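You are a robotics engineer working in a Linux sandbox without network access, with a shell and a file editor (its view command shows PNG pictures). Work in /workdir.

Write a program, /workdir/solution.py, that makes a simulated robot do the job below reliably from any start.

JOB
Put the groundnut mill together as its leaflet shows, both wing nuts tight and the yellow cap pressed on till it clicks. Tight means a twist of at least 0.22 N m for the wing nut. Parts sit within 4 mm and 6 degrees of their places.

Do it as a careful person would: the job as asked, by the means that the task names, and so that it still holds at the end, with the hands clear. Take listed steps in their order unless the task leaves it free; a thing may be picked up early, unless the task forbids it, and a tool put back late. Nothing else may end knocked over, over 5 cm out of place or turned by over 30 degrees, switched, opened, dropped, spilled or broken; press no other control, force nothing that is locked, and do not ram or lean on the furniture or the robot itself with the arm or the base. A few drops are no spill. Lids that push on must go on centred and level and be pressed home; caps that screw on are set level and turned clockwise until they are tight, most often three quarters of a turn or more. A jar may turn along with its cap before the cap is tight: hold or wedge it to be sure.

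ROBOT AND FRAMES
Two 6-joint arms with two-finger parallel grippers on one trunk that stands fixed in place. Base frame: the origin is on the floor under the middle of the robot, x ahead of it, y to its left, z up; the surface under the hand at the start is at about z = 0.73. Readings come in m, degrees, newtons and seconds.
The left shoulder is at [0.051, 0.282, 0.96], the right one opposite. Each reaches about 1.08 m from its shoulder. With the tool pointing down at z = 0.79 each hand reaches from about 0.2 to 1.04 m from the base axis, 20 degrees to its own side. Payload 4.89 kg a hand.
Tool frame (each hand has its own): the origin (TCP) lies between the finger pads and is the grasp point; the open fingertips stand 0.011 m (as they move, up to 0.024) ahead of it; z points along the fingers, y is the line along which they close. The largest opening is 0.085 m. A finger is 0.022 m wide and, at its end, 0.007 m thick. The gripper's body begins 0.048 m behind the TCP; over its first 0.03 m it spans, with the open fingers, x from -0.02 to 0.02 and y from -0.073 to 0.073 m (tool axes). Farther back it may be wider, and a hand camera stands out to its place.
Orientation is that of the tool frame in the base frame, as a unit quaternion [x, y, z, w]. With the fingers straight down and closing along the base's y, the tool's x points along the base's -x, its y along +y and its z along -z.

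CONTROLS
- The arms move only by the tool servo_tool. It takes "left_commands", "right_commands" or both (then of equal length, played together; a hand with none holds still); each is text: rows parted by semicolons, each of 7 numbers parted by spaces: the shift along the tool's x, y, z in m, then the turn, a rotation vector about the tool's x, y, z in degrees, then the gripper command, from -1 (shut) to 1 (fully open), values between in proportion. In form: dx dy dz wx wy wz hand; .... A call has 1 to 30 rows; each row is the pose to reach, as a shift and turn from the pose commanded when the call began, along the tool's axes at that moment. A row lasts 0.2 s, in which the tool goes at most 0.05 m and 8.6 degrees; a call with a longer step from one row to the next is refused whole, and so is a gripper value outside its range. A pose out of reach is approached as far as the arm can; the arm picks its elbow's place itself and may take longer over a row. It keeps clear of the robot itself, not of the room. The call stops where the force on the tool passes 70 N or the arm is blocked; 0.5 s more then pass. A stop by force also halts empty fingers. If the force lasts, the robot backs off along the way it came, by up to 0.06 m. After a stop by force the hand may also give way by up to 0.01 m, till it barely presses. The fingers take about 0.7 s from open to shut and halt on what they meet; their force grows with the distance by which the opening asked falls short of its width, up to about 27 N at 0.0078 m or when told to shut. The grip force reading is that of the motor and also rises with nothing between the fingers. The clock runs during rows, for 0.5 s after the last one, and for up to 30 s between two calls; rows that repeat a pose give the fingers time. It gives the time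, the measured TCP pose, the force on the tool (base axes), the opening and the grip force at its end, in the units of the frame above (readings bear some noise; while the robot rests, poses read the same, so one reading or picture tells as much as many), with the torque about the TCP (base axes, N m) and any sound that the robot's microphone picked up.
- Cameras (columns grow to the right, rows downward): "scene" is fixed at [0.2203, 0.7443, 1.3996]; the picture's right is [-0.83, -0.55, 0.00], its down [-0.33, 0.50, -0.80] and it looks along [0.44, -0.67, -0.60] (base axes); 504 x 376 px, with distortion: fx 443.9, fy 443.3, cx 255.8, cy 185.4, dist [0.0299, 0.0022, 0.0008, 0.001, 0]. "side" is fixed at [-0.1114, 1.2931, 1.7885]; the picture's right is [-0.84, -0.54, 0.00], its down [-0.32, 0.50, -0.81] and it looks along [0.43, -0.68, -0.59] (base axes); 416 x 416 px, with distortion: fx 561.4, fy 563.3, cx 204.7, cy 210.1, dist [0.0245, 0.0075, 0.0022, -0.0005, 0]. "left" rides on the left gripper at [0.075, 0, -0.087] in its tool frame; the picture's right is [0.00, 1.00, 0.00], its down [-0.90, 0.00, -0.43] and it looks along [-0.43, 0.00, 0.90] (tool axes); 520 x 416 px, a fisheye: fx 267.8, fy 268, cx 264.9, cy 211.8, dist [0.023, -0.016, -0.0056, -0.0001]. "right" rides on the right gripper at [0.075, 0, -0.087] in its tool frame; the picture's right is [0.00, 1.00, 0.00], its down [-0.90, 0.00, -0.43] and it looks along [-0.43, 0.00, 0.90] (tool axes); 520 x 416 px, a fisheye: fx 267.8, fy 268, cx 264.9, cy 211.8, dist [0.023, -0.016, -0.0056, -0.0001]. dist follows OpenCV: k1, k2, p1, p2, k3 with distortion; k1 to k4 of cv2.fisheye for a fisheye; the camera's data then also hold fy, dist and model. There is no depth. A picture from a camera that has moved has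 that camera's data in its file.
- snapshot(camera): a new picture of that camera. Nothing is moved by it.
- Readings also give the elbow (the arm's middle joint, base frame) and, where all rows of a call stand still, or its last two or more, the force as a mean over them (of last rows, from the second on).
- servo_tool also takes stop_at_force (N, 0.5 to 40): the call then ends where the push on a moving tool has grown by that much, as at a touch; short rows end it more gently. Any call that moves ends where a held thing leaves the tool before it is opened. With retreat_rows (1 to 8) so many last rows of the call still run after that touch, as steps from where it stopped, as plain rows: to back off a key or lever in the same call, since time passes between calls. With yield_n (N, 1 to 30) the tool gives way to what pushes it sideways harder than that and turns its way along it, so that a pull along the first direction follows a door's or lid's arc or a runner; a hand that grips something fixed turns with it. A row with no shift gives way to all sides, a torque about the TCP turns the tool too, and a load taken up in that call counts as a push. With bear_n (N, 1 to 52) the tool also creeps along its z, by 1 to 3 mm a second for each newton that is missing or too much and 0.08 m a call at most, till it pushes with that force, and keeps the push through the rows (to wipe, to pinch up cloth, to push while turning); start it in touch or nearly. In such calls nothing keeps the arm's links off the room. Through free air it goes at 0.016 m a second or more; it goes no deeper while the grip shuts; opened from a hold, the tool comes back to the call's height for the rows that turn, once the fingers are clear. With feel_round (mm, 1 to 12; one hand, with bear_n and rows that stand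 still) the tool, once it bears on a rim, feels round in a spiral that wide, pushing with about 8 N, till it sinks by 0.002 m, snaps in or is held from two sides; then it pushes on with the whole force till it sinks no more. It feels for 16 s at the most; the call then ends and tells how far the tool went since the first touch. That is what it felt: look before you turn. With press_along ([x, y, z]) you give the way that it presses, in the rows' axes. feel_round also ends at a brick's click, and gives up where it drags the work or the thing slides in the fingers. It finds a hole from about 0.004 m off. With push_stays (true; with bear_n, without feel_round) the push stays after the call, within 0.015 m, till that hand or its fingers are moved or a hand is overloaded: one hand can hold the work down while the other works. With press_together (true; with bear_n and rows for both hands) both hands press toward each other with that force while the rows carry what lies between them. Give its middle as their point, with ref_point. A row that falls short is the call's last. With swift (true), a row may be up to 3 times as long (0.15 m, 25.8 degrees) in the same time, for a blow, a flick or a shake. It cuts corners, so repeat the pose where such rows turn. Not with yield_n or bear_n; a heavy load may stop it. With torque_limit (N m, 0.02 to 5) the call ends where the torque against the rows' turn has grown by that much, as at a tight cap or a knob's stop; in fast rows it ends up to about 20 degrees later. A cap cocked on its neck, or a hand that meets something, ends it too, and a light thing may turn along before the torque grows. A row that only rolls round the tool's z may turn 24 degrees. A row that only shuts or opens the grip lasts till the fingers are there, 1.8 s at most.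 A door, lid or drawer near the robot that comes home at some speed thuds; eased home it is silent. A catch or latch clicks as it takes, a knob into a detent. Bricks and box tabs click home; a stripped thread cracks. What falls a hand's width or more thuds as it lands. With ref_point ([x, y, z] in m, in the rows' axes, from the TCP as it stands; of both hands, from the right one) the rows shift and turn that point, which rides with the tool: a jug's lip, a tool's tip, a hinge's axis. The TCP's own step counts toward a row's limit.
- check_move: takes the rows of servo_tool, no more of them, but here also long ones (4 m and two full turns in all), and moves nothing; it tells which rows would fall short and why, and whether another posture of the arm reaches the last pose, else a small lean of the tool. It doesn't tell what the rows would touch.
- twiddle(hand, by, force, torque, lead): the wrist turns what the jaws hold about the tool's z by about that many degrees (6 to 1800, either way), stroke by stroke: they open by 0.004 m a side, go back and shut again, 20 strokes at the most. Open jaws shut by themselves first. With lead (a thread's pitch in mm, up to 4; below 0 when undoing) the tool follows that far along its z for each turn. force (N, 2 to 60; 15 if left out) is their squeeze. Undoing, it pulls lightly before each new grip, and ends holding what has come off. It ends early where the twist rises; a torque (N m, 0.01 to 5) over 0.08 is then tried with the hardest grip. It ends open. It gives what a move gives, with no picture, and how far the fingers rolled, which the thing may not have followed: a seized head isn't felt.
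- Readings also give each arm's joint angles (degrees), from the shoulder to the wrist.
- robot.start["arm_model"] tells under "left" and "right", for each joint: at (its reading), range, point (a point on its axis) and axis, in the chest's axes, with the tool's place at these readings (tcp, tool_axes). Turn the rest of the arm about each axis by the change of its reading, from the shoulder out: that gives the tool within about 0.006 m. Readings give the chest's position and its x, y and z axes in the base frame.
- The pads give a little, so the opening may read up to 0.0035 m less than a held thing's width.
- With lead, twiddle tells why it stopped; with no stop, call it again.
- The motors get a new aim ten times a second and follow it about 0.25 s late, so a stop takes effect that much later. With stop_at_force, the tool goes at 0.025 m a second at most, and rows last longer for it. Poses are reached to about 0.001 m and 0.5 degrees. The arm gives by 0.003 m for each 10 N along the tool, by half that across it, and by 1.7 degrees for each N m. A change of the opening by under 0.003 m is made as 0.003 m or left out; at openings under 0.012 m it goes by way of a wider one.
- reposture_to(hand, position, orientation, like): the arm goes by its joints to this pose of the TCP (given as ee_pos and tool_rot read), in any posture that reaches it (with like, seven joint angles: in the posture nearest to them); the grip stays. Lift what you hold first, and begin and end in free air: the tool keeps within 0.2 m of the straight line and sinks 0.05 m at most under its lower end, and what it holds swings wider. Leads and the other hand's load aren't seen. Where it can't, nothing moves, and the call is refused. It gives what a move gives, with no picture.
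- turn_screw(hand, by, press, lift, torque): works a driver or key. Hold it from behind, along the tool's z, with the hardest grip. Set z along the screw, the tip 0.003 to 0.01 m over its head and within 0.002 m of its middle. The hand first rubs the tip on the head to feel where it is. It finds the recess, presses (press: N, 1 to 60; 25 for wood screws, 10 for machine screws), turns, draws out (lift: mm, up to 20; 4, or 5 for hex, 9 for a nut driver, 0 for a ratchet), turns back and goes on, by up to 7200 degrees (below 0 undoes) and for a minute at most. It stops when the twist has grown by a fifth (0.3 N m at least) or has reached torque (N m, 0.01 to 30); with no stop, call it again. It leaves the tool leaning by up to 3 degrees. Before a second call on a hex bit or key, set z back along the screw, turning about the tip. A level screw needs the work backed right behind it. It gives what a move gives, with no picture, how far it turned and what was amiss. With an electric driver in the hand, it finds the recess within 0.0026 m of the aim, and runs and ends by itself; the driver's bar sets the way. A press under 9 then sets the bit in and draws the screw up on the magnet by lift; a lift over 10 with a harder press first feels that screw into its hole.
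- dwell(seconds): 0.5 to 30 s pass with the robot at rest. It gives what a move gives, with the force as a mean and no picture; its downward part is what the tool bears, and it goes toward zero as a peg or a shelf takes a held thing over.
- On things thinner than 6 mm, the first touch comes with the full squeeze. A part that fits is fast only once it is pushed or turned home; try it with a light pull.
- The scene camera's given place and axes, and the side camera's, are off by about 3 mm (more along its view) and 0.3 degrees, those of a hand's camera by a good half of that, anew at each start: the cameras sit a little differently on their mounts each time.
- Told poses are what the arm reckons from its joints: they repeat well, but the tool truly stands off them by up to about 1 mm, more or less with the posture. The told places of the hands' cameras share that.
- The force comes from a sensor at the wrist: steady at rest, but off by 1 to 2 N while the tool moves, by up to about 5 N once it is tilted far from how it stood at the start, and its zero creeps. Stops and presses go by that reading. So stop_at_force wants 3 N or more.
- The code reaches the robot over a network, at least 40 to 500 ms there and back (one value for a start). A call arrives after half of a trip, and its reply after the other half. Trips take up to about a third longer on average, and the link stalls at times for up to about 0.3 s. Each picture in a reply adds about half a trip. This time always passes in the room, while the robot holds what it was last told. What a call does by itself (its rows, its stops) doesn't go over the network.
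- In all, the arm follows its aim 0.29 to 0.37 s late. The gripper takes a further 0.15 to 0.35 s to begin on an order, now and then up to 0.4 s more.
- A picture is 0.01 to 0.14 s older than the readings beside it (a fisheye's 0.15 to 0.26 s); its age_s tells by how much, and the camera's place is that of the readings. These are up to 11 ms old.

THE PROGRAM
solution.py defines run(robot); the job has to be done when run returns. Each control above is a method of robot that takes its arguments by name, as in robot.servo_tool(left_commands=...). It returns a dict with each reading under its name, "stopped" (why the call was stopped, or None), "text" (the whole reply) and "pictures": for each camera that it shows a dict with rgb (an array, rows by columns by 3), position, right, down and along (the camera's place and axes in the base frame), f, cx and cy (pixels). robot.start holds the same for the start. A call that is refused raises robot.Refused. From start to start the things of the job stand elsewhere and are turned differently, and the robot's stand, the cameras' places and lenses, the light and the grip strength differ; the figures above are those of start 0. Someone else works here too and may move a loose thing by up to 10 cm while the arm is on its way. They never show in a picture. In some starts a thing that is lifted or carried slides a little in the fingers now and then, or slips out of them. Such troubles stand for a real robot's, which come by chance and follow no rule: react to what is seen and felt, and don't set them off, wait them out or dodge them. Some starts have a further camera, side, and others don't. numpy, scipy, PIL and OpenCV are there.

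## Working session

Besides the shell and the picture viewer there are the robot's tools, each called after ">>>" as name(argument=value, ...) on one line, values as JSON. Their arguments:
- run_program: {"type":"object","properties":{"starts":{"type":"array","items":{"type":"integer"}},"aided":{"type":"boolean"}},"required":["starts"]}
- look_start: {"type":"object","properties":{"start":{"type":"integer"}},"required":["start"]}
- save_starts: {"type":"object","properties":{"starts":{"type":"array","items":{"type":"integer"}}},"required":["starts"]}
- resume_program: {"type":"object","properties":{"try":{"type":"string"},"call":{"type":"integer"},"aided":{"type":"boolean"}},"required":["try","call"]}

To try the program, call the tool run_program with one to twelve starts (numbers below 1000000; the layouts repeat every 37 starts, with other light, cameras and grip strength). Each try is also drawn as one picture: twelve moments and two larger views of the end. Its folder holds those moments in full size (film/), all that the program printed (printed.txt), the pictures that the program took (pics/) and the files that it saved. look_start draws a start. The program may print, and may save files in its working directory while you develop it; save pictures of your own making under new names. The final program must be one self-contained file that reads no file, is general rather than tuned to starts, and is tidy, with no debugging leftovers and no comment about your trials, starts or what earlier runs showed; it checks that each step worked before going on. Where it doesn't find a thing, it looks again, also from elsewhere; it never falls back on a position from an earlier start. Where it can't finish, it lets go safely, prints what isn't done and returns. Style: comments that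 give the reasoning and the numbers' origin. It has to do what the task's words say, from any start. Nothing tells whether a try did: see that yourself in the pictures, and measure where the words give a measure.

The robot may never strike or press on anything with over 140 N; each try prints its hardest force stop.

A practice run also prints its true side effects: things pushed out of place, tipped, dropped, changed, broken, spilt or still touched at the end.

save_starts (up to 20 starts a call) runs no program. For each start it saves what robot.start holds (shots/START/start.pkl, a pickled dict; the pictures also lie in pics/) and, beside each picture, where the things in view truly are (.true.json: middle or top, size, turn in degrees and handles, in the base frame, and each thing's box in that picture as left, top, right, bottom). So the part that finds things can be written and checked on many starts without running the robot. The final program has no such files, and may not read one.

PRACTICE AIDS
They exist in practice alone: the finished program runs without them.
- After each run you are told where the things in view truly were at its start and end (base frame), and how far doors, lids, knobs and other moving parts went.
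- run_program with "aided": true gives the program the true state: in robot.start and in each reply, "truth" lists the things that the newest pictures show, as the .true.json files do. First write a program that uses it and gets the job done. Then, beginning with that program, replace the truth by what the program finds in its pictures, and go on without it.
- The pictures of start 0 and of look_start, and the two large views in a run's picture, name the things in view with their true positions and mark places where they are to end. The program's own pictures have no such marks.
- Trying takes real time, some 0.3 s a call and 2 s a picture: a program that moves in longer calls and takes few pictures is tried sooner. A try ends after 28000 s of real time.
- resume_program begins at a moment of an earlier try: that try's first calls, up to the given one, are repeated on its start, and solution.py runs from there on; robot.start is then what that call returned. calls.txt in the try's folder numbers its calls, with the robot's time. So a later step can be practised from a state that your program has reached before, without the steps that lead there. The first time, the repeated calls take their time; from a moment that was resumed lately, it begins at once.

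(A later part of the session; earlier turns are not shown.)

```bash
cd /workdir; ls; wc -l src/*; cat build.py
```

```text
build.py
bundle.py
cam.py
col.pkl
dev.py
e1.py
exp1.py
exp2.py
exp3.py
exp4.py
exp5.py
exp6.py
exp7.py
lg.py
lib0.py
lib1.py
o0.txt
o1.txt
off.py
p_bar.py
p_crank.py
p_drop.py
pics
plan_view.py
rot.pkl
runs
shots
show.py
solution.py
src
src_025
src_028
src_033
src_037
start0
summ.py
t_a.py
t_arm.py
t_b.py
t_bar.py
t_bar2.py
t_c.py
t_cal.py
t_col.py
t_det.py
t_det2.py
t_f.py
t_h.py
t_h2.py
t_hop.py
t_k.py
t_k2.py
t_k3.py
t_k4.py
t_k5.py
t_k6.py
t_k7.py
t_k8.py
t_k9.py
t_l.py
t_lay.py
t_m.py
t_mask.py
t_mem.py
t_reach.py
t_s.py
t_st.py
t_w.py
tools_edit.py
tools_truth.py
v
   226 src/a_shapes.py
    43 src/b_parts.py
    77 src/c_gripper.py
   230 src/d_view.py
   199 src/e_find.py
    38 src/f_stereo.py
   315 src/g_arm.py
   244 src/h_plan.py
   679 src/i_job.py
   148 src/y_debug.py
  2199 total
"""python3 build.py [final] [resume RUN CALL] [patch FILE]: joins src/ into solution.py"""
import glob,sys,pickle,base64,zlib
A=sys.argv
final='final' in A
text=''.join(open(f).read() for f in sorted(glob.glob('/workdir/src/*.py')) if not (final and 'y_debug' in f))
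if final: text=''.join(l for l in text.splitlines(True) if not l.rstrip().endswith('#dbg'))
if 'resume' in A:
    k=A.index('resume'); state=pickle.load(open(f'/workdir/runs/{A[k+1]}/states.pkl','rb'))[int(A[k+2])]
    import cv2
    first=A[A.index('first')+1] if 'first' in A else A[k+1]
    f=[r for r in pickle.load(open(f'/workdir/runs/{first}/records.pkl','rb')) if r['tag']=='found'][0]
    ds=[pickle.load(open(f'/workdir/runs/{first}/v%03d.pkl'%n,'rb')) for n in [r for r in pickle.load(open(f'/workdir/runs/{first}/records.pkl','rb')) if r['tag']=='survey'][0]['views'][::2]]
    for d in ds: d['pic']['rgb']=cv2.imencode('.jpg',cv2.imdecode(d['pic']['rgb'],1),[cv2.IMWRITE_JPEG_QUALITY,90])[1]; d['truth']=None
    state['first']=ds,f['mill']+f['loose']
    text+='\nimport base64, zlib\nRESUME = pickle.loads(zlib.decompress(base64.b64decode(%r)))\n'%base64.b64encode(zlib.compress(pickle.dumps(state)))
if 'stop' in A: text+='\nSTOP_AT = %s\n'%A[A.index('stop')+1]
if 'patch' in A: text+='\n'+open(A[A.index('patch')+1]).read()
compile(text,'solution.py','exec'); open('/workdir/solution.py','w').write(text); print(len(text.splitlines()),'lines')
```

```bash
cd /workdir; cat src/i_job.py | head -520
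```

```text
# ----------------------------------------------------------------------------------------- the job

# Where the hands look over the table from: x, y, yaw and pitch. At this height they clear all that stands on it.
# At a yaw near 150 the camera is on the hand's far side and sees behind the mill.
STATIONS = {'left': [(0.64, 0.50, 0, 0), (0.78, 0.48, 0, 15), (0.72, 0.38, 80, 0), (0.80, 0.24, 150, 0), (0.76, 0.20, 0, 15),
                     (0.72, 0.14, -80, 0), (0.62, 0.18, 0, 0)],
            'right': [(0.64, -0.12, 0, 0), (0.78, -0.15, 0, 15), (0.71, -0.01, 80, 0), (0.70, -0.13, -80, 0), (0.755, -0.11, -140, 0)]}
STATION_HEIGHT = 1.05
LARGEST_FIRST = [PLATE, BRIDGE, HOPPER, PAN, BURR, CRANK, WORM, SPINDLE, BUSH, CAP, NUT, SPACER]
PITCH = 0.0013  # of the posts' thread
WINGS_FREE = 0.048  # an opening at which the fingers pass round a wing nut
NUDGE = np.array((0.0004, 0.0004, 0.5))  # along x and y, and about z: about the play of a bar on the posts
CAP_HOME = 0.2318  # the cap's top over the table, once it has clicked
TIGHT_NUT = 0.34  # N m; the task asks for 0.22, and the wrist's reading is good to about 0.04


class Job:
    def __init__(self, robot):
        self.arms = [Arm(robot, 'left'), Arm(robot, 'right')]
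        self.done = 0  # how many of the seats are finished
        self.mill, self.loose, self.holder = [], [], []  # the mill begins with its base
        self.surfaces = np.empty((0, 3))  # of all other things
        self.area = None  # where the parts lay at first, which is certain to be table
        self.first_look = [], []  # the views and the parts of the first survey
        self.mirages, self.hemmed_in = [], []
        self.active = self.studied_by = self.taken_from = None
        self.seat_in_doubt = False
        self.surveys = self.setbacks = self.detours = 0
        self.random = np.random.default_rng(0)

    @property
    def parts(self):
        return self.mill + self.loose + self.holder

    @property
    def seat(self):
        return SEATS[self.done]

    def mounted(self, kind):
        return next(p for p in self.mill if p.kind is kind)

    def relief(self, *without, also=()):
        return Relief(self.surfaces, *[p.skin for p in self.parts if p not in without], *also)

    def future_mill(self, until=len(SEATS)):
        return [apply(self.mill[0].pose @ shift(seat.x, 0, seat.z), seat.kind.skin) for seat in SEATS[self.done:until]]

    def park(self, arm):
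        pose = shift(0.45, 0.5 * arm.side, 1.08) @ DOWN
        if length((arm.pose - pose)[:3, 3]) > 0.01:
            arm.travel(pose, self.relief())

    def use(self, arm):
        """Only one arm works at a time; the other waits out of its way."""
        if arm is not self.active:
            self.park(next(other for other in self.arms if other is not arm))
            self.active = arm

    def arm_for(self, point):
        """The working arm, unless the other one reaches the point better."""
        return max(self.arms, key=lambda arm: min(arm.spare(shift(*point) @ DOWN), 0.02) + 0.005 * (arm is self.active))

    # Seeing

    def survey(self):
        """Finds the mill, the loose parts and everything else on the table; each time from other places."""
        views, relief = [], self.relief()
        offset = self.random.uniform(-0.03, 0.03, 2) * (self.surveys > 0)
        for arm in sorted(self.arms, key=lambda a: a is not self.active):
            self.use(arm)
            for x, y, yaw, pitch in STATIONS[arm.name]:
                pose = shift(*offset + (x, y), STATION_HEIGHT) @ turn(UP, yaw) @ turn(Y, -pitch) @ DOWN
                arm.travel(pose, relief)
                views.append(arm.look())
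                arm.follow([shift(x=0.04) @ pose], BRISK)
                views.append(arm.look())
            if not self.surveys:
                calibrate([view for view in views if view.arm is arm])
        self.surveys += 1
        note('survey', views=views)  #dbg
        surfaces, views = without_strays(map_surfaces(views)), views[::2]
        self.find_mill(views, surfaces)
        self.find_loose(views, surfaces)
        # The parts' models are more exact than the stereo points on them, which scatter by some millimetres.
        near_parts = Relief(*[p.skin for p in self.parts], *self.future_mill()).height(surfaces, ROOMY)
        surfaces = without_strays(surfaces[(near_parts < TABLE + 0.001) | (surfaces[:, 2] > near_parts + 0.03)])
        self.surfaces = np.vstack([surfaces + 0.004 * way for way in (X, -X, Y, -Y)])
        if self.area is None and len(self.loose) > len(SEATS) / 2:
            self.area = Delaunay([p.middle[:2] for p in self.parts])
            self.first_look = views, [Part(p.kind, p.pose) for p in self.parts]
        if self.area is None:
            raise Retry('the parts are not to be seen')
        self.hemmed_in = list(filter(self.will_be_hemmed_in, neighbours(self.mill[0], self.loose)))
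        self.studied_by = None
        note('found', job=self)  #dbg

    def find_mill(self, views, surfaces):
        if self.mill and self.refit_mill(best_views(self.mill[0], views, 4), 0.003):
            return
        found = find_parts([BASE], views, [], surfaces)
        if not found:
            raise Retry('the base is not to be seen')
        if not self.mill:
            self.mill = found
        else:
            self.move_mill(min((found[0].pose @ turn(UP, a) for a in (0, 180)), key=lambda T: angle_between(T, self.mill[0].pose)))

    def find_loose(self, views, surfaces):
        for view, part in itertools.product(views, self.mill[1:]):
            view.screen(part)
        kept = [part for part in self.loose if is_still_there(part, views, self.parts)]
        missing = collections.Counter(seat.kind for seat in SEATS[len(self.mill) - 1:]) - collections.Counter(p.kind for p in kept)
        found = find_parts(sorted(missing.elements(), key=LARGEST_FIRST.index), views, self.mill + self.holder + kept, surfaces,
                           self.area is not None, [part for part in self.loose if part not in kept], self.doubt)
        self.loose = kept + found
        self.holder = [find_holder(p, views)[1] for p in found if p.kind is SPINDLE and is_upright(p)] or self.holder

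    def doubt(self, part):
        """What speaks against a match: that a close look has refuted it, or that some other thing of its colour always stood there."""
        views, parts = self.first_look
        refuted = sum(m.kind is part.kind and length(m.middle - part.middle) < 0.01 for m in self.mirages)
        return 0.1 * refuted + 0.6 * max(0, colour_share(part, best_views(part, views, 4), neighbours(part, parts, 0.15)) - 0.25)

    def refute(self, part):
        self.loose.remove(part)
        self.mirages.append(part)
        return Retry(f'the {part.kind.name} is not where it was')

    def will_be_hemmed_in(self, part):
        """Whether there will be no good grip on a part when its turn comes, because the mill has grown in the way."""
        its_turn = max(k for k, seat in enumerate(SEATS) if seat.kind is part.kind)
        relief = self.relief(*self.loose, also=self.future_mill(its_turn))
        return not any(grip.cost < 5 for grip in find_grips(self.arms, part, relief, rough=True))

    def move_mill(self, base_pose):
        move = base_pose @ inverse(self.mill[0].pose)
        for part in self.mill:
            part.pose = move @ part.pose

    def refit_mill(self, views, play):
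        base = Part(BASE, self.mill[0].pose)
        support = fit(base, views, (play, play, 0, 0, 0, 400 * play), self.mill[1:])
        note('mill', part=base, views=views, support=support, before=self.mill[0].pose)  #dbg
        if support > SEEN:
            self.move_mill(base.pose)
        return support > SEEN

    def refit(self, part, views, play, frame=None):
        """Fits a known part anew, and returns whether the views show it. A hexagon that may be far off is tried at three turns."""
        yaws = (0, 20, -20) if part.kind.period == 60 and play[5] > 1 and is_standing(part) else (0,)
        support, seen = best_fit([Part(part.kind, part.pose @ turn(UP, a)) for a in yaws], views, play, neighbours(part, self.parts), frame)
        note('refit', part=seen, views=views, support=support, before=part.pose)  #dbg
        if not is_shown(seen, views, support):
            return False
        part.pose = seen.pose
        return True

    def look_round(self, arm, point):
        """Two views from opposite sides of a point, so that what the camera's mount is off by cancels out."""
        self.use(arm)
        way, relief = np.copysign(1, arm.posture(arm.pose)[2]), self.relief()
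        pose = arm.drawn_in(point, 85 * way)
        swept = np.vstack([apply(pose @ turn(UP, a), hand_points(OPEN)[::5]) for a in range(0, 360, 20)])
        arm.travel(arm.drawn_in(pose[:3, 3] + max(0, relief.lift(swept, ROOMY) + 0.012) * UP, 85 * way), relief)
        views = [arm.look()]
        arm.roll(180 * way)
        return views + [arm.look()]

    def study_mill(self, arm):
        """Measures the mill with the arm that is to work on it: each arm has its own small errors."""
        top = max(p.skin[:, 2].max() for p in self.mill)
        views = self.look_round(arm, np.r_[self.mill[0].pose[:2, 3], top + 0.045])
        self.studied_by = None
        if not self.refit_mill(views, 0.002):
            raise Retry('the base is not where it was')
        # The bush, the spindle and the cap have play; the latest of them marks the axis and hides the one before.
        for guide in [p for p in self.mill if p.kind in (BUSH, SPINDLE, CAP)][-1:]:
            self.refit(guide, views, (0.0007, 0.0007, 0, 0, 0, guide.kind.period / 60))
        self.studied_by = arm
        return views

    def study_toppled(self, part):
        views = self.look_round(self.arm_for(part.middle + 0.1 * UP), part.middle + 0.07 * UP)
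        others, seen = neighbours(part, self.parts), part
        for _ in range(2):
            tries = [Part(part.kind, pose) for pose in look_alikes(seen)]
            support, seen = best_fit(tries, views, rest_play(seen, 0.003), others, rest_frame(seen))
        note('toppled', part=seen, views=views, support=support, before=part.pose)  #dbg
        if not is_shown(seen, views, support):
            raise self.refute(part)
        part.pose, part.studied = raised(seen.pose, max(0, TABLE - seen.skin[:, 2].min())), True

    def check_load(self, arm, view):
        """Measures how the part is held. It can slide along the pads, swing between them and spin about its own axis."""
        held, kind = arm.held, arm.load.kind
        frame = shift(*apply(arm.pose, (fingertip(arm.opening) - 0.005) * UP))
        across, along = arm.pose[:3, 1], held.pose[:3, 2]
        frame[:3, :3] = np.column_stack([unit(np.cross(across, along)), across, np.cross(unit(np.cross(across, along)), across)])
        play = np.array((0.001, 0.0003, 0.001, 1.5 if kind is HOPPER else 0.15, 1.0, 0.7 * (kind.period > 0 and kind is not SPINDLE)))
        slid = Part(kind, held.pose)
        support, wide_support = fit(held, [view], play, self.mill, frame, wide=False), fit(slid, [view], 3.5 * play, self.mill, frame)
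        note('load', part=slid if wide_support > support + 0.08 else held, views=[view], support=support, before=arm.held.pose, arm=arm, why='%.2f' % wide_support)  #dbg
        # A wide search gains up to 0.07 by chance.
        if wide_support > support + 0.08:
            support, held = wide_support, slid
        if not is_shown(held, [view], support):
            raise Retry(f'the {kind.name} has shifted in the fingers')
        arm.load.pose = inverse(arm.pose) @ held.pose

    def check_base(self, view, held):
        """Makes sure that the mill has not been moved meanwhile; the load may hide most of it."""
        base = Part(BASE, self.mill[0].pose)
        support = fit(base, [view], (0.001, 0.001, 0, 0, 0, 0.3), [*self.mill[1:], held])
        note('target', part=base, views=[view], support=support, before=self.mill[0].pose)  #dbg
        if support < 0.7 * SEEN or length(base.middle - self.mill[0].middle) > 0.003:
            raise Retry('the base is not where it was')

    def find_on_mill(self, views, near):
        """The part that the views show in the present seat or caught above it, or None.

        Without a pose to start near, each of its turns is tried.
        """
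        seat = self.seat
        pose, others = self.seat_pose(seat, near), self.mill[:self.done + 1]
        yaws = range(0, seat.kind.period, 20) if near is None and seat.kind in (NUT, CRANK) else (0,)

        def best(rises, tilt):
            tries = [Part(seat.kind, raised(pose, rise) @ turn(UP, yaw)) for yaw in yaws for rise in rises]
            play = 0.0007, 0.0007, 0.0015, tilt, tilt, 6 * (seat.kind.period > 0)
            support, part = max(((fit(p, views, play, others, p.pose), p) for p in tries), key=lambda f: f[0])
            note('seated', part=part, views=views, support=support, before=pose, colour=float(colour_share(part, views)))  #dbg
            return support * is_shown(part, views, support), part

        support, part = best((0, -THREAD / 2, -THREAD) if near is None and seat.kind is NUT else (0,), 0)
        if support < 0.42:
            caught = best([*np.subtract(seat.entries, seat.z), *np.arange(0.008, seat.entries[0] - seat.z, 0.008)], 3)
            if caught[0] > max(support, SEEN) + 0.1:
                support, part = caught
        return part if support else None

    def check_seat(self, arm, near=None):
        """Returns whether the present seat's part is on the mill. If it is caught above its seat it counts as loose."""
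        part = self.find_on_mill(self.study_mill(arm), near)
        del self.mill[self.done + 1:]
        self.seat_in_doubt = False
        if part is None:
            return False
        if part.pose[2, 3] > TABLE + self.seat.z + 0.004:
            self.loose.append(part)
        else:
            rise = part.pose[2, 3] - TABLE - self.seat.z if part.kind is NUT else 0
            self.mill.append(Part(part.kind, raised(self.seat_pose(self.seat, part.pose), rise)))
        return True

    # Handling

    def grips(self, part, rough=False):
        """Grips on a part. The working arm is preferred; after setbacks chance has a say, so that they do not repeat."""
        if any(burdens(other, part) for other in neighbours(part, self.loose, 0.15)):
            return []
        return [grip._replace(cost=grip.cost + 0.7 * (grip.arm is not self.active) + self.setbacks * self.random.random() / 2)
                for grip in find_grips(self.arms, part, self.relief(part), rough)]

    def take(self, part, planner, for_mill=False):
        """Plans, looks at the part from just over the grip, plans again if it lies otherwise, and takes it.

        Returns the plan, or None if there is none.
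        """
        if not is_standing(part) and not part.studied:
            self.study_toppled(part)
        for _ in range(6):
            plan = planner(part)
            if plan is None:
                return None
            grip, arm = plan.grip, plan.grip.arm
            note('plan', plan=plan, part=part)  #dbg
            if for_mill and self.studied_by is not arm:
                self.study_mill(arm)
                continue
            self.use(arm)
            arm.travel(raised(grip.pose, grip.hover), self.relief(), grip.opening)
            before, middle = part.pose, part.middle
            if not self.refit(part, [arm.look()], (0.002, 0.002, 0, 0, 0, rest_play(part, 0.002)[5]), rest_frame(part)):
                raise self.refute(part)
            # The spindle's flats are hard to see; the width of the grip will tell how they stand.
            if length(part.middle - middle) < 0.003 and angle_between(part.pose, before) < (22 if part.kind is SPINDLE else 3.5):
                break
        else:
            raise self.refute(part)
        if part.kind is SPINDLE and is_upright(part):
            part.pose = shift(*part.middle - middle) @ before
        pose = part.pose @ inverse(before) @ grip.pose
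        self.close_on(arm, pose, part.kind, grip.width)
        self.loose.remove(part)
        if part.skin[:, 2].min() < TABLE + 2 * BOARD:
            self.taken_from = pose @ grip.held.pose
        arm.load = Part(part.kind, inverse(arm.pose) @ pose @ grip.held.pose)
        arm.load.pose[1, 3] = grip.held.pose[1, 3]  # the fingers centre it between them
        if part.kind is SPINDLE and arm.opening > 0.014:  # 13.2 mm across its flats, 15.2 across its corners
            arm.load.pose = arm.load.pose @ turn(UP, 30)
        return plan

    def close_on(self, arm, pose, kind, width):
        """From over the pose down to it, and shuts the fingers."""
        opening = arm.asked
        arm.settle(raised(pose, arm.pose[2, 3] - pose[2, 3]))
        if arm.follow([pose], SLOW, stop_at_force=5) and arm.pose[2, 3] > pose[2, 3] + 0.003:
            raise Retry(f'the fingers came down on something at the {kind.name}')
        arm.set_fingers(0.0)
        if abs(arm.opening - width) > 0.004 or arm.opening < 0.0015:
            arm.set_fingers(opening)
            raise Retry(f'the fingers did not get the {kind.name}')

    def let_go(self, arm, opening=None):
        """Opens the fingers and lifts them clear. Returns the part, at the pose at which it was let go."""
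        part, arm.load = arm.held, None
        arm.set_fingers(opening or min(round(arm.opening + 0.014, 3), OPEN))
        arm.lift(0.025)
        return part

    def put_down(self, arm, goal, **guard):
        arm.travel(raised(goal, 0.02) @ inverse(arm.load.pose), self.relief(), **guard)
        arm.touch(0.035)
        part = self.let_go(arm)
        if lean(part.pose) < 12:
            part.pose = shift(*goal[:3, 3]) @ turn(UP, heading(goal[:3, 0]))
        self.loose.append(part)
        return part

    def put_back(self, arm):
        """Returns the load to where it was taken from, by touch; if it hangs on something, it is left there."""
        try:
            self.put_down(arm, self.taken_from, stop_at_force=12)
        except Retry:
            self.seat_in_doubt = True
            if arm.load:
                arm.touch(arm.foot + 0.01, SLOW)
                self.let_go(arm)
            raise

    def stage(self, part, keep_free=()):
        """Moves a part to a free spot within easy reach, and returns whether it could. The spindle stays in its holder."""
        def planner(part):
            reserved = self.relief(part, also=[*keep_free, *self.future_mill()])
            return plan_staging(self.grips(part, rough=True), part, self.relief(part), reserved, self.area)

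        plan = None if part.kind is SPINDLE and is_upright(part) else self.take(part, planner)
        if plan and lean(self.put_down(plan.grip.arm, plan.goal).pose) > 0.1:
            self.survey()
        return plan is not None

    def make_room(self, part):
        """Moves the neighbour that keeps the hands from a part."""
        def blame(other):
            frees = bool(find_grips(self.arms, part, self.relief(part, other), rough=True))
            return not burdens(other, part), not frees, part.distance(other.skin).min()

        if find_grips(self.arms, part, self.relief(*self.loose), rough=True):
            for other in sorted(neighbours(part, self.loose, 0.18), key=blame):
                if self.stage(other, [part.skin + 0.05 * way for way in (X, -X, Y, -Y)]):
                    return
        raise Retry(f'there is no way to take the {part.kind.name}')

    # Assembling

    def seat_pose(self, seat, near=None):
        """The seat's pose; with near, at that one of its turns which is nearest to that pose."""
        pose = self.mill[0].pose @ shift(seat.x, 0, seat.z)
        if seat.kind in (SPINDLE, *ON_HEXAGON, CAP):
            guide = self.mounted(BUSH if seat.kind is SPINDLE else SPINDLE).pose
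            pose[:2, 3] = guide[:2, 3]
            if seat.kind is not SPINDLE:
                pose = pose @ turn(UP, wrap(yaw_of(guide) - yaw_of(pose), 60))
        if near is None:
            return pose
        off = yaw_of(near) - yaw_of(pose)
        period = 60 if seat.kind is CRANK else 0 if seat.kind is NUT else seat.kind.period
        return pose @ turn(UP, off - wrap(off, period) if period else off)

    def seating_plan(self, part, seat):
        # The crank goes on along the bridge, as the leaflet shows it.
        step = 180 if seat.kind is CRANK else 15 if seat.kind is NUT else seat.kind.period or 15
        goals = [self.seat_pose(seat) @ turn(UP, yaw) for yaw in range(0, 360, step)]
        return plan_seating(self.grips(part), seat, goals, self.relief(part))

    def is_on_both_posts(self, arm):
        """An eye that is about 1 mm off stays on its post's tip and swings the bar between the pads, with too little force
        to feel; but the camera sees it. The bar goes on in two stages, because from 5 degrees on the other eye wedges."""
        for depth, most in ((0.004, 1.6), (0.007, 3.0)):
            if arm.foot > POST_TOP - depth + 0.0015:
                arm.touch(arm.foot - POST_TOP + depth, force=9)
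            self.check_load(arm, arm.look())
            if lean(arm.held.pose) > most:
                return False
        return arm.foot < POST_TOP - 0.004

    def lower(self, arm, seat, goal, rise):
        """Lowers the held part by touch, and returns whether it got well past all its entries."""
        end, low_enough = seat.z + (rise if rise > 0.0015 else -0.004), seat.z + rise + 0.003
        through, is_bar = max(low_enough, seat.entries[-1] - 0.02), seat.kind in BARS
        # Each leg begins by making up for what the last one strayed.
        for z in [*[entry + 0.004 for entry in seat.entries[1:]], POST_TOP - 0.004 if is_bar else end]:
            if arm.bring([raised(goal, z - seat.z)], CREEP, stop_at_force=4):
                break
        if is_bar and not self.is_on_both_posts(arm):
            return False
        twists = [15, -30, 45] if seat.kind in ON_HEXAGON else [] if is_bar else [0]
        for _ in range(8):
            note('lowered', foot=arm.foot, through=low_enough, arm=arm)  #dbg
            start = arm.foot
            if start < low_enough:
                return True
            if start > through and not is_bar:
                arm.press(8, 3, feel_round=4)
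            if arm.foot > end + 0.001:
                arm.touch(arm.foot - end, force=4 if arm.foot > through and not is_bar else 8)
            if arm.foot > start - 0.003:
                if not twists or arm.foot < through:
                    break
                arm.lift(0.003)
                arm.swing(arm.held.pose, twists.pop(0))
                arm.touch(arm.foot - end)
        note('lowered', foot=arm.foot, through=through, arm=arm)  #dbg
        return arm.foot < through

    def draw_off(self, arm, step, foot):
        """Lifts a part that did not go in, and returns whether it came free.

        A bar's eye locks on its post if it is pulled while it presses sideways or is cocked. So the hand first
        gives way by the step, then levels the bar about its upper end.
        """
        held = arm.held.pose
        place = shift(*held[:3, 3] + (*step[:2], 0)) @ turn(UP, step[2])
        eased, level = place @ shift(*-held[:3, 3]) @ held, place @ turn(UP, yaw_of(held))
        rises = POSTS[1] * np.sin(np.radians(lean(held))), foot - arm.foot
        return not arm.bring([eased, eased, raised(level, min(rises)), raised(level, rises[1])], CREEP, stop_at_force=12)

    def insert(self, seat, plan):
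        arm, above = plan.grip.arm, seat.entries[0] + 0.008 - seat.z
        arm.travel(raised(self.seat_pose(seat, plan.goal), above) @ inverse(arm.load.pose), self.relief())
        self.seat_in_doubt = True
        nudge = np.zeros(3)
        for attempt in range(8 if seat.kind in BARS else 4):
            view = arm.look()
            self.check_load(arm, view)
            self.check_base(view, arm.held)
            # A part that has swung far between the pads is taken anew, or the hand would stand otherwise than planned.
            if attempt and angle_between(arm.load.pose, plan.grip.held.pose) > 12:
                break
            goal = shift(*nudge[:2]) @ self.seat_pose(seat, plan.goal) @ turn(UP, nudge[2])
            arm.settle(raised(goal, above) @ inverse(arm.load.pose))
            free = arm.level_push
            if self.lower(arm, seat, goal, plan.rise):
                return
            # The chamfers push the part the way that it has to go; 1.5 N and 0.1 N m are clear signs.
            step = np.clip((arm.level_push - free) / (1.5, 1.5, 0.1), -1, 1) * NUDGE
            nudge += step + self.random.uniform(-0.5, 0.5, 3) * NUDGE * (attempt > 1)
            note('nudge', why=f'{step / NUDGE} {nudge * (1000, 1000, 1)}')  #dbg
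            if not self.draw_off(arm, step, seat.z + above):
                break
        raise Retry(f'the {seat.kind.name} does not go in')

    def fill(self, seat):
        """One move toward filling the seat: puts its part in, or brings that where it can be taken from."""
        def urgency(part):
            others = [p for p in self.loose if p.kind is not part.kind]
            return (part.pose[2, 3] < TABLE + seat.z + 0.004 or length(part.middle[:2] - self.seat_pose(seat)[:2, 3]) > 0.02,
                    not any(burdens(part, p) for p in neighbours(part, others, 0.15)),
                    min([1, *[p.distance(part.skin).min() for p in others]]))

        candidates = sorted((p for p in self.loose if p.kind is seat.kind), key=urgency)
        if not candidates:
            self.seat_in_doubt = True
            raise Retry(f'the {seat.kind.name} is not to be seen')
        for part in candidates:
            plan = self.take(part, lambda p: self.seating_plan(p, seat), for_mill=True)
            if plan:
                break
        else:
            self.detours += 1
            if self.detours % 4 == 0:
                raise Retry(f'there is no way to put the {seat.kind.name} in')
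            if not any(self.stage(part) for part in candidates):
                self.make_room(candidates[0])
            return
        arm = plan.grip.arm
        self.insert(seat, plan)
        if seat.kind is CRANK:
            self.align_crank(arm, arm.held)
        part = self.let_go(arm, plan.grip.opening)
        if seat.kind in ON_HEXAGON:
            spindle = self.mounted(SPINDLE)
            spindle.pose = spindle.pose @ turn(UP, wrap(yaw_of(part.pose) - yaw_of(spindle.pose), 60))
        self.mill.append(Part(seat.kind, self.seat_pose(seat, part.pose)))
        if not self.check_seat(arm, part.pose):
            raise Retry(f'the {seat.kind.name} is not in its seat')

    def askew(self, crank):
        return wrap(yaw_of(crank.pose) - yaw_of(self.mill[0].pose), 180)

    def align_crank(self, arm, crank):
        """Turns the gripped crank along the bridge. The spindle follows with 8 degrees of play, which a swing to both sides evens out."""
        arm.swing(crank.pose, *np.subtract((7, -7, 0), self.askew(crank)))

    def check_crank(self):
        """The crank spins freely, so a brush can have turned it since it was put on. The fingers still reach its hub past the cap."""
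        crank = self.mounted(CRANK)
        for _ in range(3):
            views = self.study_mill(self.active)
            tries = [Part(CRANK, crank.pose @ turn(UP, yaw)) for yaw in range(0, 360, 20)]
            support, seen = best_fit(tries, views, (0.0007, 0.0007, 0.0015, 0, 0, 6), neighbours(crank, self.mill), crank.pose)
            note('crank', part=seen, views=views, support=support, before=crank.pose, zero=float(self.askew(seen)))  #dbg
            if not is_shown(seen, views, support):
                break
            crank.pose = crank.pose @ turn(UP, yaw_of(seen.pose) - yaw_of(crank.pose))
            if abs(self.askew(crank)) < 3:
                return
            plan = plan_seating(self.grips(crank), SEATS[-2], [crank.pose @ turn(UP, -self.askew(crank))], self.relief(crank))
```

```bash
cd /workdir; sed -n 520,700p src/i_job.py; cat src/h_plan.py
```

```text
            plan = plan_seating(self.grips(crank), SEATS[-2], [crank.pose @ turn(UP, -self.askew(crank))], self.relief(crank))
            if plan is None:
                break
            grip, arm = plan.grip, plan.grip.arm
            self.use(arm)
            arm.travel(raised(grip.pose, grip.hover), self.relief(), grip.opening)
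            self.close_on(arm, grip.pose, CRANK, grip.width)
            self.align_crank(arm, crank)
            arm.set_fingers(grip.opening)
            arm.lift(grip.hover)
            crank.pose = plan.goal
        raise Retry('the crank does not stand along the bridge')

    def tighten(self, nut):
        """Runs a wing nut down in half turns, then tightens it in small steps against the wrist's reading.

        At the edge of its reach the hand leans by a few degrees; the pads then rock on the nut like a universal joint.
        """
        hold, seated = HOLDS[NUT], TABLE + self.seat.z - THREAD
        arm = self.arm_for(nut.middle + 0.04 * UP)
        if arm is not self.studied_by:
            self.study_mill(arm)
        poses = [raised(nut.pose, 0.015) @ grip_pose((0, 0, hold.height), yaw, 0, hold.width) for yaw in hold.yaws]
        over = arm.leaned(max(poses, key=lambda p: (arm.posture(p)[2] < 160, arm.posture(p)[2])), fingertip(hold.width) - 0.003)
        if over is None:
            raise Retry('the wing nut is out of reach')
        arm.travel(over, self.relief(), round(hold.width + 2 * hold.gap, 3))
        self.seat_in_doubt = True
        self.close_on(arm, raised(over, 0.012 * np.sin(np.radians(lean(over))) - 0.015), NUT, hold.width)
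        turned, zero, lowest = 0.0, arm.twist, arm.pose[2, 3] + seated - nut.pose[2, 3] + 0.0005

        def regrip():
            """Half a turn back the wings stand as before."""
            arm.set_fingers(WINGS_FREE)
            arm.roll(-180, sink=arm.pose[2, 3] - lowest if turned > 500 else 0.0)
            arm.set_fingers(0.0)
            if abs(arm.opening - hold.width) > 0.004:
                arm.set_fingers(WINGS_FREE)
                raise Retry('the fingers lost the wing nut')

        # It is pressed lightly until the thread has caught, and turned more slowly toward the end.
        while turned < 3600:
            before = arm.posture(arm.pose)[2]
            if before < -15:
                regrip()
                continue
            stroke, pressing = min(180, before + 160), {'bear_n': 4} if turned < 500 else {}
            stopped = arm.roll(stroke, 22 if turned < 1500 else 9, PITCH * stroke / 360, torque_limit=0.12, **pressing)
            turned += before - arm.posture(arm.pose)[2]
            note('stroke', arm=arm, turned=turned, zero=zero)  #dbg
            if stopped and abs(arm.twist - zero) > 0.08:
                break
        for _ in range(60):
            if abs(arm.twist - zero) > TIGHT_NUT:
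                break
            if arm.posture(arm.pose)[2] < -MOST_ROLL + 4:
                regrip()
            arm.roll(3)
        tight = abs(arm.twist - zero) > TIGHT_NUT
        note('tight', arm=arm, zero=float(arm.twist - zero), turned=turned)  #dbg
        arm.set_fingers(WINGS_FREE)
        arm.lift(0.03)
        if not tight:
            raise Retry('the wing nut does not get tight')
        if not self.check_seat(arm) or self.mill[-1].pose[2, 3] > seated + 0.004:
            self.seat_in_doubt = True
            raise Retry('the wing nut is not down on the bridge')

    def press_cap(self, cap):
        """Presses the cap home with the shut fingertips; its catch takes about 14 N."""
        arm = self.active
        tips = cap.pose[:3, 3] + (CAP.height + 0.008) * UP
        over = arm.aimed(tips + fingertip(0) * UP, np.copysign(90, arm.posture(arm.pose)[2]))
        if arm.spare(over) < 0:
            # A leaning hand presses with its nearer finger, whose middle lies 5 mm off its own.
            over = arm.leaned(shift(*0.005 * arm.posture(over)[0]) @ over, fingertip(0))
        if over is None:
            raise Retry('the cap is out of reach')
        arm.travel(over, self.relief(), 0.0)
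        arm.touch(0.018)
        for force in (24, 34):
            arm.press(force, 10)
            top = apply(arm.pose, fingertip(0) * UP)[2] - TABLE
            note('pressed', arm=arm, clicked=arm.snapped, top=top)  #dbg
            if arm.snapped:
                break
        arm.lift(0.04)
        if not arm.snapped and abs(top - CAP_HOME) > 0.0015:
            self.seat_in_doubt = True
            raise Retry('the cap has not clicked')

    def advance(self):
        if len(self.mill) > self.done + 1:
            if self.seat.kind is NUT:
                self.tighten(self.mill[-1])
            elif self.seat.kind is CAP:
                self.press_cap(self.mill[-1])
                self.check_crank()
            self.done += 1
            self.setbacks = self.detours = 0
        # Once the pan has left its place there is room for what has to come out from behind the mill.
        elif self.done < 2 or not any(self.stage(part) for part in self.hemmed_in if part in self.loose):
            for arm in self.arms:
                arm.snapped = False
            self.fill(self.seat)

    def recover(self):
        """Frees the hands, and has a new look at the seat or at everything."""
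        for arm in self.arms:
            if arm.load:
                self.put_back(arm)
        if self.seat_in_doubt:
            arm = self.arm_for(self.seat_pose(self.seat)[:3, 3] + 0.05 * UP)
            try:
                if self.check_seat(arm):
                    return
            except Retry:
                self.survey()
                self.check_seat(arm)
                return
        self.survey()

    def run(self):
        step = self.survey
        step = resumed(self, step)  #dbg
        for _ in range(100):
            try:
                checkpoint(self, step)  #dbg
                step()
                if self.done == len(SEATS):
                    return
                step = self.advance
            except Retry as trouble:
                print(f'Trying again: {trouble}.')
                note('retry', why=str(trouble))  #dbg
                self.setbacks += 1
                if self.setbacks > 7:
                    raise GiveUp(trouble)
                step = self.recover
        raise GiveUp('it takes too many moves')

    def finish(self):
        """Puts down what a hand still holds, and takes both hands out of the way."""
        for arm in sorted(self.arms, key=lambda a: a is not self.active):
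            with contextlib.suppress(Retry):
                if arm.load:
                    self.put_back(arm)
            with contextlib.suppress(Retry):
                self.park(arm)


def run(robot):
    job = Job(robot)
    try:
        job.run()
        print('The mill is together.')
    except GiveUp as why:
        print(f'Not done, because {why}. Still to mount:', ', '.join(seat.kind.name for seat in SEATS[job.done:]))
    finally:
        job.finish()


# ---------------------------------------------------------------------------------- grips and seats

EVERY_WAY = range(0, 360, 15)
PITCHES = (0, 15, -15, 30, -30, 45, -45)

# How a standing part is taken. height: of the pads' lowest corner over the part's foot. yaws: at 0 the fingers
# close along the part's y. gap: room beside each open finger. aside: the grip's distance from the upright axis at x.
Hold = collections.namedtuple('Hold', 'height width yaws gap aside pitches x', defaults=(EVERY_WAY, 0.006, 0.0, PITCHES, 0.0))
HOLDS = {
    PAN: Hold(0.015, 0.047, gap=0.0055),  # too wide for the hand: by its inner tube
    BUSH: Hold(0.027, 0.031),
    SPINDLE: Hold(0.153, 0.013, range(30, 360, 60), gap=0.007),  # on two flats
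    BURR: Hold(0.0025, 0.0575),
    WORM: Hold(0.024, 0.024),
    SPACER: Hold(0.046, 0.018),
    PLATE: Hold(0.002, 0.071, (0, 15, -15, 30, -30, 180, 165, -165, 150, -150)),
    HOPPER: Hold(0.047, 0.004, gap=0.007, aside=0.043, pitches=(30, -30, 38, -38, 45, -45)),  # too wide: by its rim
    BRIDGE: Hold(0.002, 0.032, (0, 180)),
    NUT: Hold(0.0035, 0.0164, (0, 180), gap=0.007),  # its wings stand out at both sides of the pads
    CRANK: Hold(0.009, 0.0256, (90, -90)),  # closing across its arm, the pads would let it swing down
    CAP: Hold(0.003, 0.0223),
}
# Good for moving a part, but not for putting it in its seat: the nut by its wing tips, the crank by its knob.
ROUGH_HOLDS = {NUT: [Hold(height, 0.039, (90, -90)) for height in (0.008, 0.0135)],  # the higher one clears the base
               CRANK: [Hold(0.028, 0.021, (60, 90, 120, -60, -90, -120), x=0.0855)]}

# Where a part that has toppled is taken: points on it, the width there, and whether the fingers have to close along its x.
TOPPLED = {
    BUSH: ([(0, 0, 0.030)], 0.031, False),
    SPINDLE: ([(0, 0, 0.082), (0, 0, 0.092), (0, 0, 0.104)], 0.014, False),  # round its centre of mass, or it swings down
    WORM: ([(0, 0, 0.022)], 0.024, False),
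    SPACER: ([(0, 0, 0.034), (0, 0, 0.048)], 0.018, False),
    HOPPER: ([(0, 0, 0.004)], 0.033, False),
    NUT: ([(0, 0, 0.012)], 0.039, True),
    CRANK: ([(0.0855, 0, 0.035)], 0.021, True),
    CAP: ([(0, 0, 0.009)], 0.0223, False),
}

# The leaflet's order. x: along the base. z: of the part's foot over the table.
# entries: the heights of its foot at which it has to find a post, a hole or a hexagon on the way down.
Seat = collections.namedtuple('Seat', 'kind x z entries')
POST_TOP, SPINDLE_TOP, SMALL_HEX, BIG_HEX = 0.187, 0.2225, 0.212, 0.194
THREAD = 0.0075  # how far over the bridge a wing nut comes to rest on its thread
SEATS = [Seat(BUSH, 0, 0.019, (0.044,)),
         Seat(PAN, 0, 0.014, (0.055, 0.044)),
         Seat(SPINDLE, 0, 0.021, (0.055,)),
         Seat(BURR, 0, 0.061, (SPINDLE_TOP, BIG_HEX)),
         Seat(WORM, 0, 0.076, (SPINDLE_TOP, BIG_HEX)),
         *[Seat(SPACER, x, 0.014, (POST_TOP,)) for x in POSTS],
         Seat(PLATE, 0, 0.078, (SPINDLE_TOP, POST_TOP)),
         Seat(HOPPER, 0, 0.081, (SPINDLE_TOP, 0.116, 0.090)),
         *[Seat(SPACER, x, 0.090, (POST_TOP,)) for x in POSTS],
         Seat(BRIDGE, 0, 0.155, (SPINDLE_TOP, BIG_HEX, POST_TOP)),
         *[Seat(NUT, x, 0.167 + THREAD, (POST_TOP,)) for x in POSTS],
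         Seat(CRANK, 0, 0.194, (SPINDLE_TOP, SMALL_HEX)),
         Seat(CAP, 0, 0.216, (SPINDLE_TOP,))]
BARS, ON_HEXAGON = (PLATE, BRIDGE), (BURR, WORM, CRANK)

# pose: of the TCP. held: the part, with its pose in the tool frame. hover: how far over the pose the hand takes its last look.
Grip = collections.namedtuple('Grip', 'cost arm pose held width opening hover')
# goal: the pose of the part, which the fingers let go of when it is still rise above that.
Plan = collections.namedtuple('Plan', 'cost grip goal rise')


def grip_pose(point, yaw, pitch, width, aside=0.0):
    """The TCP with the pads' lowest corner at the point's height, and most of the pads over the point."""
    sine, cosine = np.sin(np.radians(abs(pitch))), np.cos(np.radians(pitch))
    front = shift(np.sign(pitch) * PAD * (cosine - 1 + abs(pitch) / 45), aside, PAD * sine)
    return shift(*point) @ turn(UP, yaw) @ front @ turn(Y, -pitch) @ DOWN @ shift(z=-fingertip(width))


def is_upright(part):
    return part.pose[2, 2] > 0.97


def grip_poses(part, rough):
    """Yields the TCP's pose, the part's pose once it is gripped, the width and the gap of each way to take a part."""
    kind = part.kind
    if is_upright(part) or kind is HOPPER and not is_standing(part):
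        for hold in [HOLDS[kind], *ROUGH_HOLDS.get(kind, []) * rough]:
            for yaw, pitch, aside in itertools.product(hold.yaws, hold.pitches, {hold.aside, -hold.aside}):
                yield part.pose @ grip_pose((hold.x, 0, hold.height), yaw, pitch, hold.width, aside), part.pose, hold.width, hold.gap
        # Fingers that close askew on a wing nut turn it straight.
        for askew, yaw, pitch in itertools.product((20, -20, 40, -40) * (rough and kind is NUT), (0, 180), PITCHES):
            pose, hold = part.pose @ turn(UP, askew), HOLDS[NUT]
            yield pose @ grip_pose((0, 0, hold.height), yaw, pitch, hold.width), pose, hold.width, hold.gap + abs(askew) / 10000
    elif kind in TOPPLED and (rough or kind not in (NUT, CRANK)):
        points, width, along_x = TOPPLED[kind]
        rolls = kind in (BUSH, WORM, SPACER, CAP) and not is_standing(part)
        # A spacer goes on either end up; the spindle is taken to face the fingers with two flats.
        poses = {SPACER: [part.pose, end_for_end(part)], SPINDLE: [part.pose @ turn(UP, heading(part.pose[2]) + 30)]}
        for pose in poses.get(kind, [part.pose]):
            first = heading(pose[:3, 0]) + 90 if along_x else heading(pose[:3, 2])
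            yaws = EVERY_WAY if is_standing(part) and not along_x else (first, first + 180)
            for (x, y, z), yaw, pitch in itertools.product(apply(pose, points), yaws, (*PITCHES, 38, -38, 55, -55)):
                point = x, y, max(z - 0.010, TABLE + 0.002)
                tool = grip_pose(point, yaw, pitch, width)
                # With the camera under the hand, the righted spindle would hide its own foot from it.
                if rough or kind is not SPINDLE or tool[2, 0] > 0:
                    yield tool, pose, width, 0.007
                for askew in (30, -30) * (rough and rolls):
                    straightened = shift(*point) @ turn(UP, askew) @ inverse(shift(*point))
                    yield straightened @ tool, straightened @ pose, width, 0.016
        for yaw, pitch in itertools.product((90, -90) * (rough and rolls), PITCHES):
            by_its_ends = grip_pose(part.middle - 0.006 * UP, heading(part.pose[:3, 2]) + yaw, pitch, kind.height)
            yield by_its_ends, part.pose, kind.height, 0.007


def strain(arm, pose, relief):
    """A cost for the arm's posture: tilted or nearly stretched, it is less exact. None if it is out of reach or in the way."""
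    spare = arm.spare(pose)
    if spare < 0 or relief.lift(arm.limbs(pose), SNUG) > 0:
        return None
    return (180 - lean(pose)) / 15 + max(0, 1 - spare / 0.03) + max(0, abs(arm.posture(pose)[2]) - 120) / 100


def crowding(points, relief):
    """A cost for how near things are to the points; None if they touch."""
    return next((cost for margin, cost in ((ROOMY, 0.0), (SNUG, 0.8), (TIGHT, 2.5)) if relief.lift(points, margin) < -0.0005), None)


def find_grips(arms, part, relief, rough=False):
    """All grips on the part that an arm can come down to among the things in the relief."""
    own, grips = Relief(part.skin), []
    for pose, part_pose, width, gap in grip_poses(part, rough):
        opening = min(round(width + 2 * gap, 3), OPEN)
        points = apply(pose, hand_points(opening))
        crowded = crowding(points, relief)
        if crowded is None or own.lift(points, TIGHT / 2) > 0:
            continue
        hover = np.clip(own.lift(points, ROOMY) + 0.02, 0.035, 0.07)
        highest = raised(pose, max(hover, relief.lift(points, ROOMY) + 0.012))
        for arm in arms:
            cost = strain(arm, pose, relief)
            if cost is not None and arm.spare(highest) >= 0:
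                grips.append(Grip(cost + crowded, arm, pose, Part(part.kind, inverse(pose) @ part_pose), width, opening, hover))
    return grips


def burdens(part, other):
    """Whether a part stands or leans on another one."""
    points = part.skin
    under = other.distance(points[:, None] * (1, 1, 0) + np.outer(TABLE + np.arange(0.003, 0.04, 0.006), UP)) < 0.001
    return other is not part and bool((under & (points[:, 2:] > TABLE + np.arange(0.003, 0.04, 0.006))).any()) and \
        part.middle[2] > other.middle[2]


def first_with_a_way(plans, relief, above):
    """The cheapest plan for which there is a way from the grip to above the goal."""
    for plan in sorted(plans, key=lambda p: p.cost)[:25]:
        grip = plan.grip
        if grip.arm.route(grip.pose, raised(plan.goal, above) @ inverse(grip.held.pose), relief, carried(grip.width, grip.held), low=True):
            return plan
    return None


def plan_seating(grips, seat, goals, relief):
    """The best of the grips, and of the goals (the seat at each of its turns), for putting a part in its seat.

    Where the hand would meet the spindle or a post it lets go early, once the part is 20 mm past its last entry,
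    and the part slides the rest of the way.
    """
    most_rise, above = max(0.0, seat.entries[-1] - 0.02 - seat.z), seat.entries[0] + 0.008 - seat.z
    judged, plans = {}, []

    def judge(grip, pose):
        points = apply(pose, hand_points(grip.opening))
        rise, roomy = (max(0.0, relief.lift(points, margin) + 0.0008) for margin in (TIGHT, SNUG))
        if rise > most_rise + 0.0015 or grip.arm.spare(raised(pose, above)) < 0:
            return None, 0
        rise += 0.003 * (rise > 0.0015)
        cost = strain(grip.arm, raised(pose, rise), relief)
        unseen = relief.lift(apply(raised(pose, above), SIGHT), SNUG) > 0
        return cost if cost is None else cost + (roomy > rise + 0.002) + 3 * unseen + 10 * rise + 600 * max(0, rise - 0.066), rise

    for grip, goal in itertools.product(grips, goals):
        pose = goal @ inverse(grip.held.pose)
        key = grip.arm.name, grip.opening, *np.round(pose[:3].ravel(), 3)
        if key not in judged:
            judged[key] = judge(grip, pose)
        cost, rise = judged[key]
        if cost is not None:
            rolled = abs(grip.arm.posture(pose)[2] - grip.arm.posture(grip.pose)[2])
            # A bar that is gripped askew cocks both ways when a post's tip swings it, and then does not find the post.
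            askew = grip.held.pose[1, 0] ** 2 * (seat.kind in BARS)
            plans.append(Plan(grip.cost + cost + rolled / 400 + 14 * askew, grip, goal, rise))
    return first_with_a_way(plans, relief, above)


def stances(part, grip):
    """Yields the turns at which a gripped part may be put down, each with the way in which it then lies (0 if it stands).

    A toppled part is turned upright about the line between the pads, or as far as the wrist allows. Or it is laid down
    again, its top toward the robot, so that a hand that leans outward can take it. The spindle cannot stand at all.
    """
    pose = grip.pose @ grip.held.pose
    pose[:3, 3] = 0
    axis = grip.pose[:3, 1] if is_standing(part) else unit(np.cross(pose[:3, 2], UP))
    if part.kind is not SPINDLE:
        for righted, sign in itertools.product({lean(pose), min(lean(pose), 105), min(lean(pose), 90)}, {1, -1 if lean(pose) > 165 else 1}):
            yield from ((turn(UP, yaw) @ turn(axis, sign * righted) @ pose, 0) for yaw in range(0, 360, 45))
    if not is_standing(part):
        yield from ((turn(UP, way - heading(pose[:3, 2])) @ pose, way) for way in (125, 150, 210, 235))


def plan_staging(grips, part, relief, reserved, area):
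    """The best plan for putting a part on a free spot in the area, well within reach.

    reserved is the relief with all that the spot has to keep clear of.
    """
    kind, spots = part.kind, grid((0.45, -0.3, TABLE), (0.9, 0.55, TABLE), 0.015).reshape(-1, 3)
    spots = spots[length((spots - part.middle)[:, :2]) > 0.03 * is_upright(part)]
    free = reserved.CELL * ndimage.distance_transform_edt(reserved.height_map(TIGHT) < TABLE + 0.001)
    wanted = length(kind.high[:2] - kind.low[:2]) / 2 + 0.04

    @functools.cache
    def best_spots(arm, way):
        """A lying part needs room along its length, and beyond its top for the leaning hand."""
        along = np.linspace(-kind.height / 2, max(kind.height / 2, 0.06), 9) if way else [0]
        covered = [spots + step * turn(UP, way)[:3, 0] for step in along]
        room = np.min([free[reserved.cells(points)] for points in covered], axis=0)
        inside = np.flatnonzero(np.all([area.find_simplex(points[:, :2]) >= 0 for points in covered], axis=0))
        far = np.maximum(length((spots - arm.shoulder)[:, :2]) - 0.78, 0)
        costs = 60 * np.maximum(wanted - room, 0) + 40 * far + 2 * length(spots - part.middle)
        return [(costs[k], spots[k]) for k in inside[np.argsort(costs[inside])[:40:10]]]

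    plans = []
    for grip in sorted(grips, key=lambda g: g.cost)[:80]:
        arm, body = grip.arm, carried(grip.opening, grip.held)
        for turned, way in stances(part, grip):
            for spot_cost, spot in best_spots(arm, way):
                goal = shift(*spot[:2]) @ rested(kind, turned)
                tool = goal @ inverse(grip.held.pose)
                cost = strain(arm, tool, relief)
                crowded = None if cost is None else crowding(apply(raised(tool, 0.001), body), reserved)
                if crowded is not None:
                    cost += spot_cost + crowded + lean(goal) / 8 + abs(arm.posture(tool)[2] - arm.posture(grip.pose)[2]) / 400
                    plans.append(Plan(grip.cost + cost, grip, goal, 0.0))
        # A toppled part is best stood upright at once, which takes one of the dearer, leaning grips.
        if len(plans) > (150 if is_upright(part) else 1000):
            break
    return first_with_a_way(plans, relief, 0.02)
```

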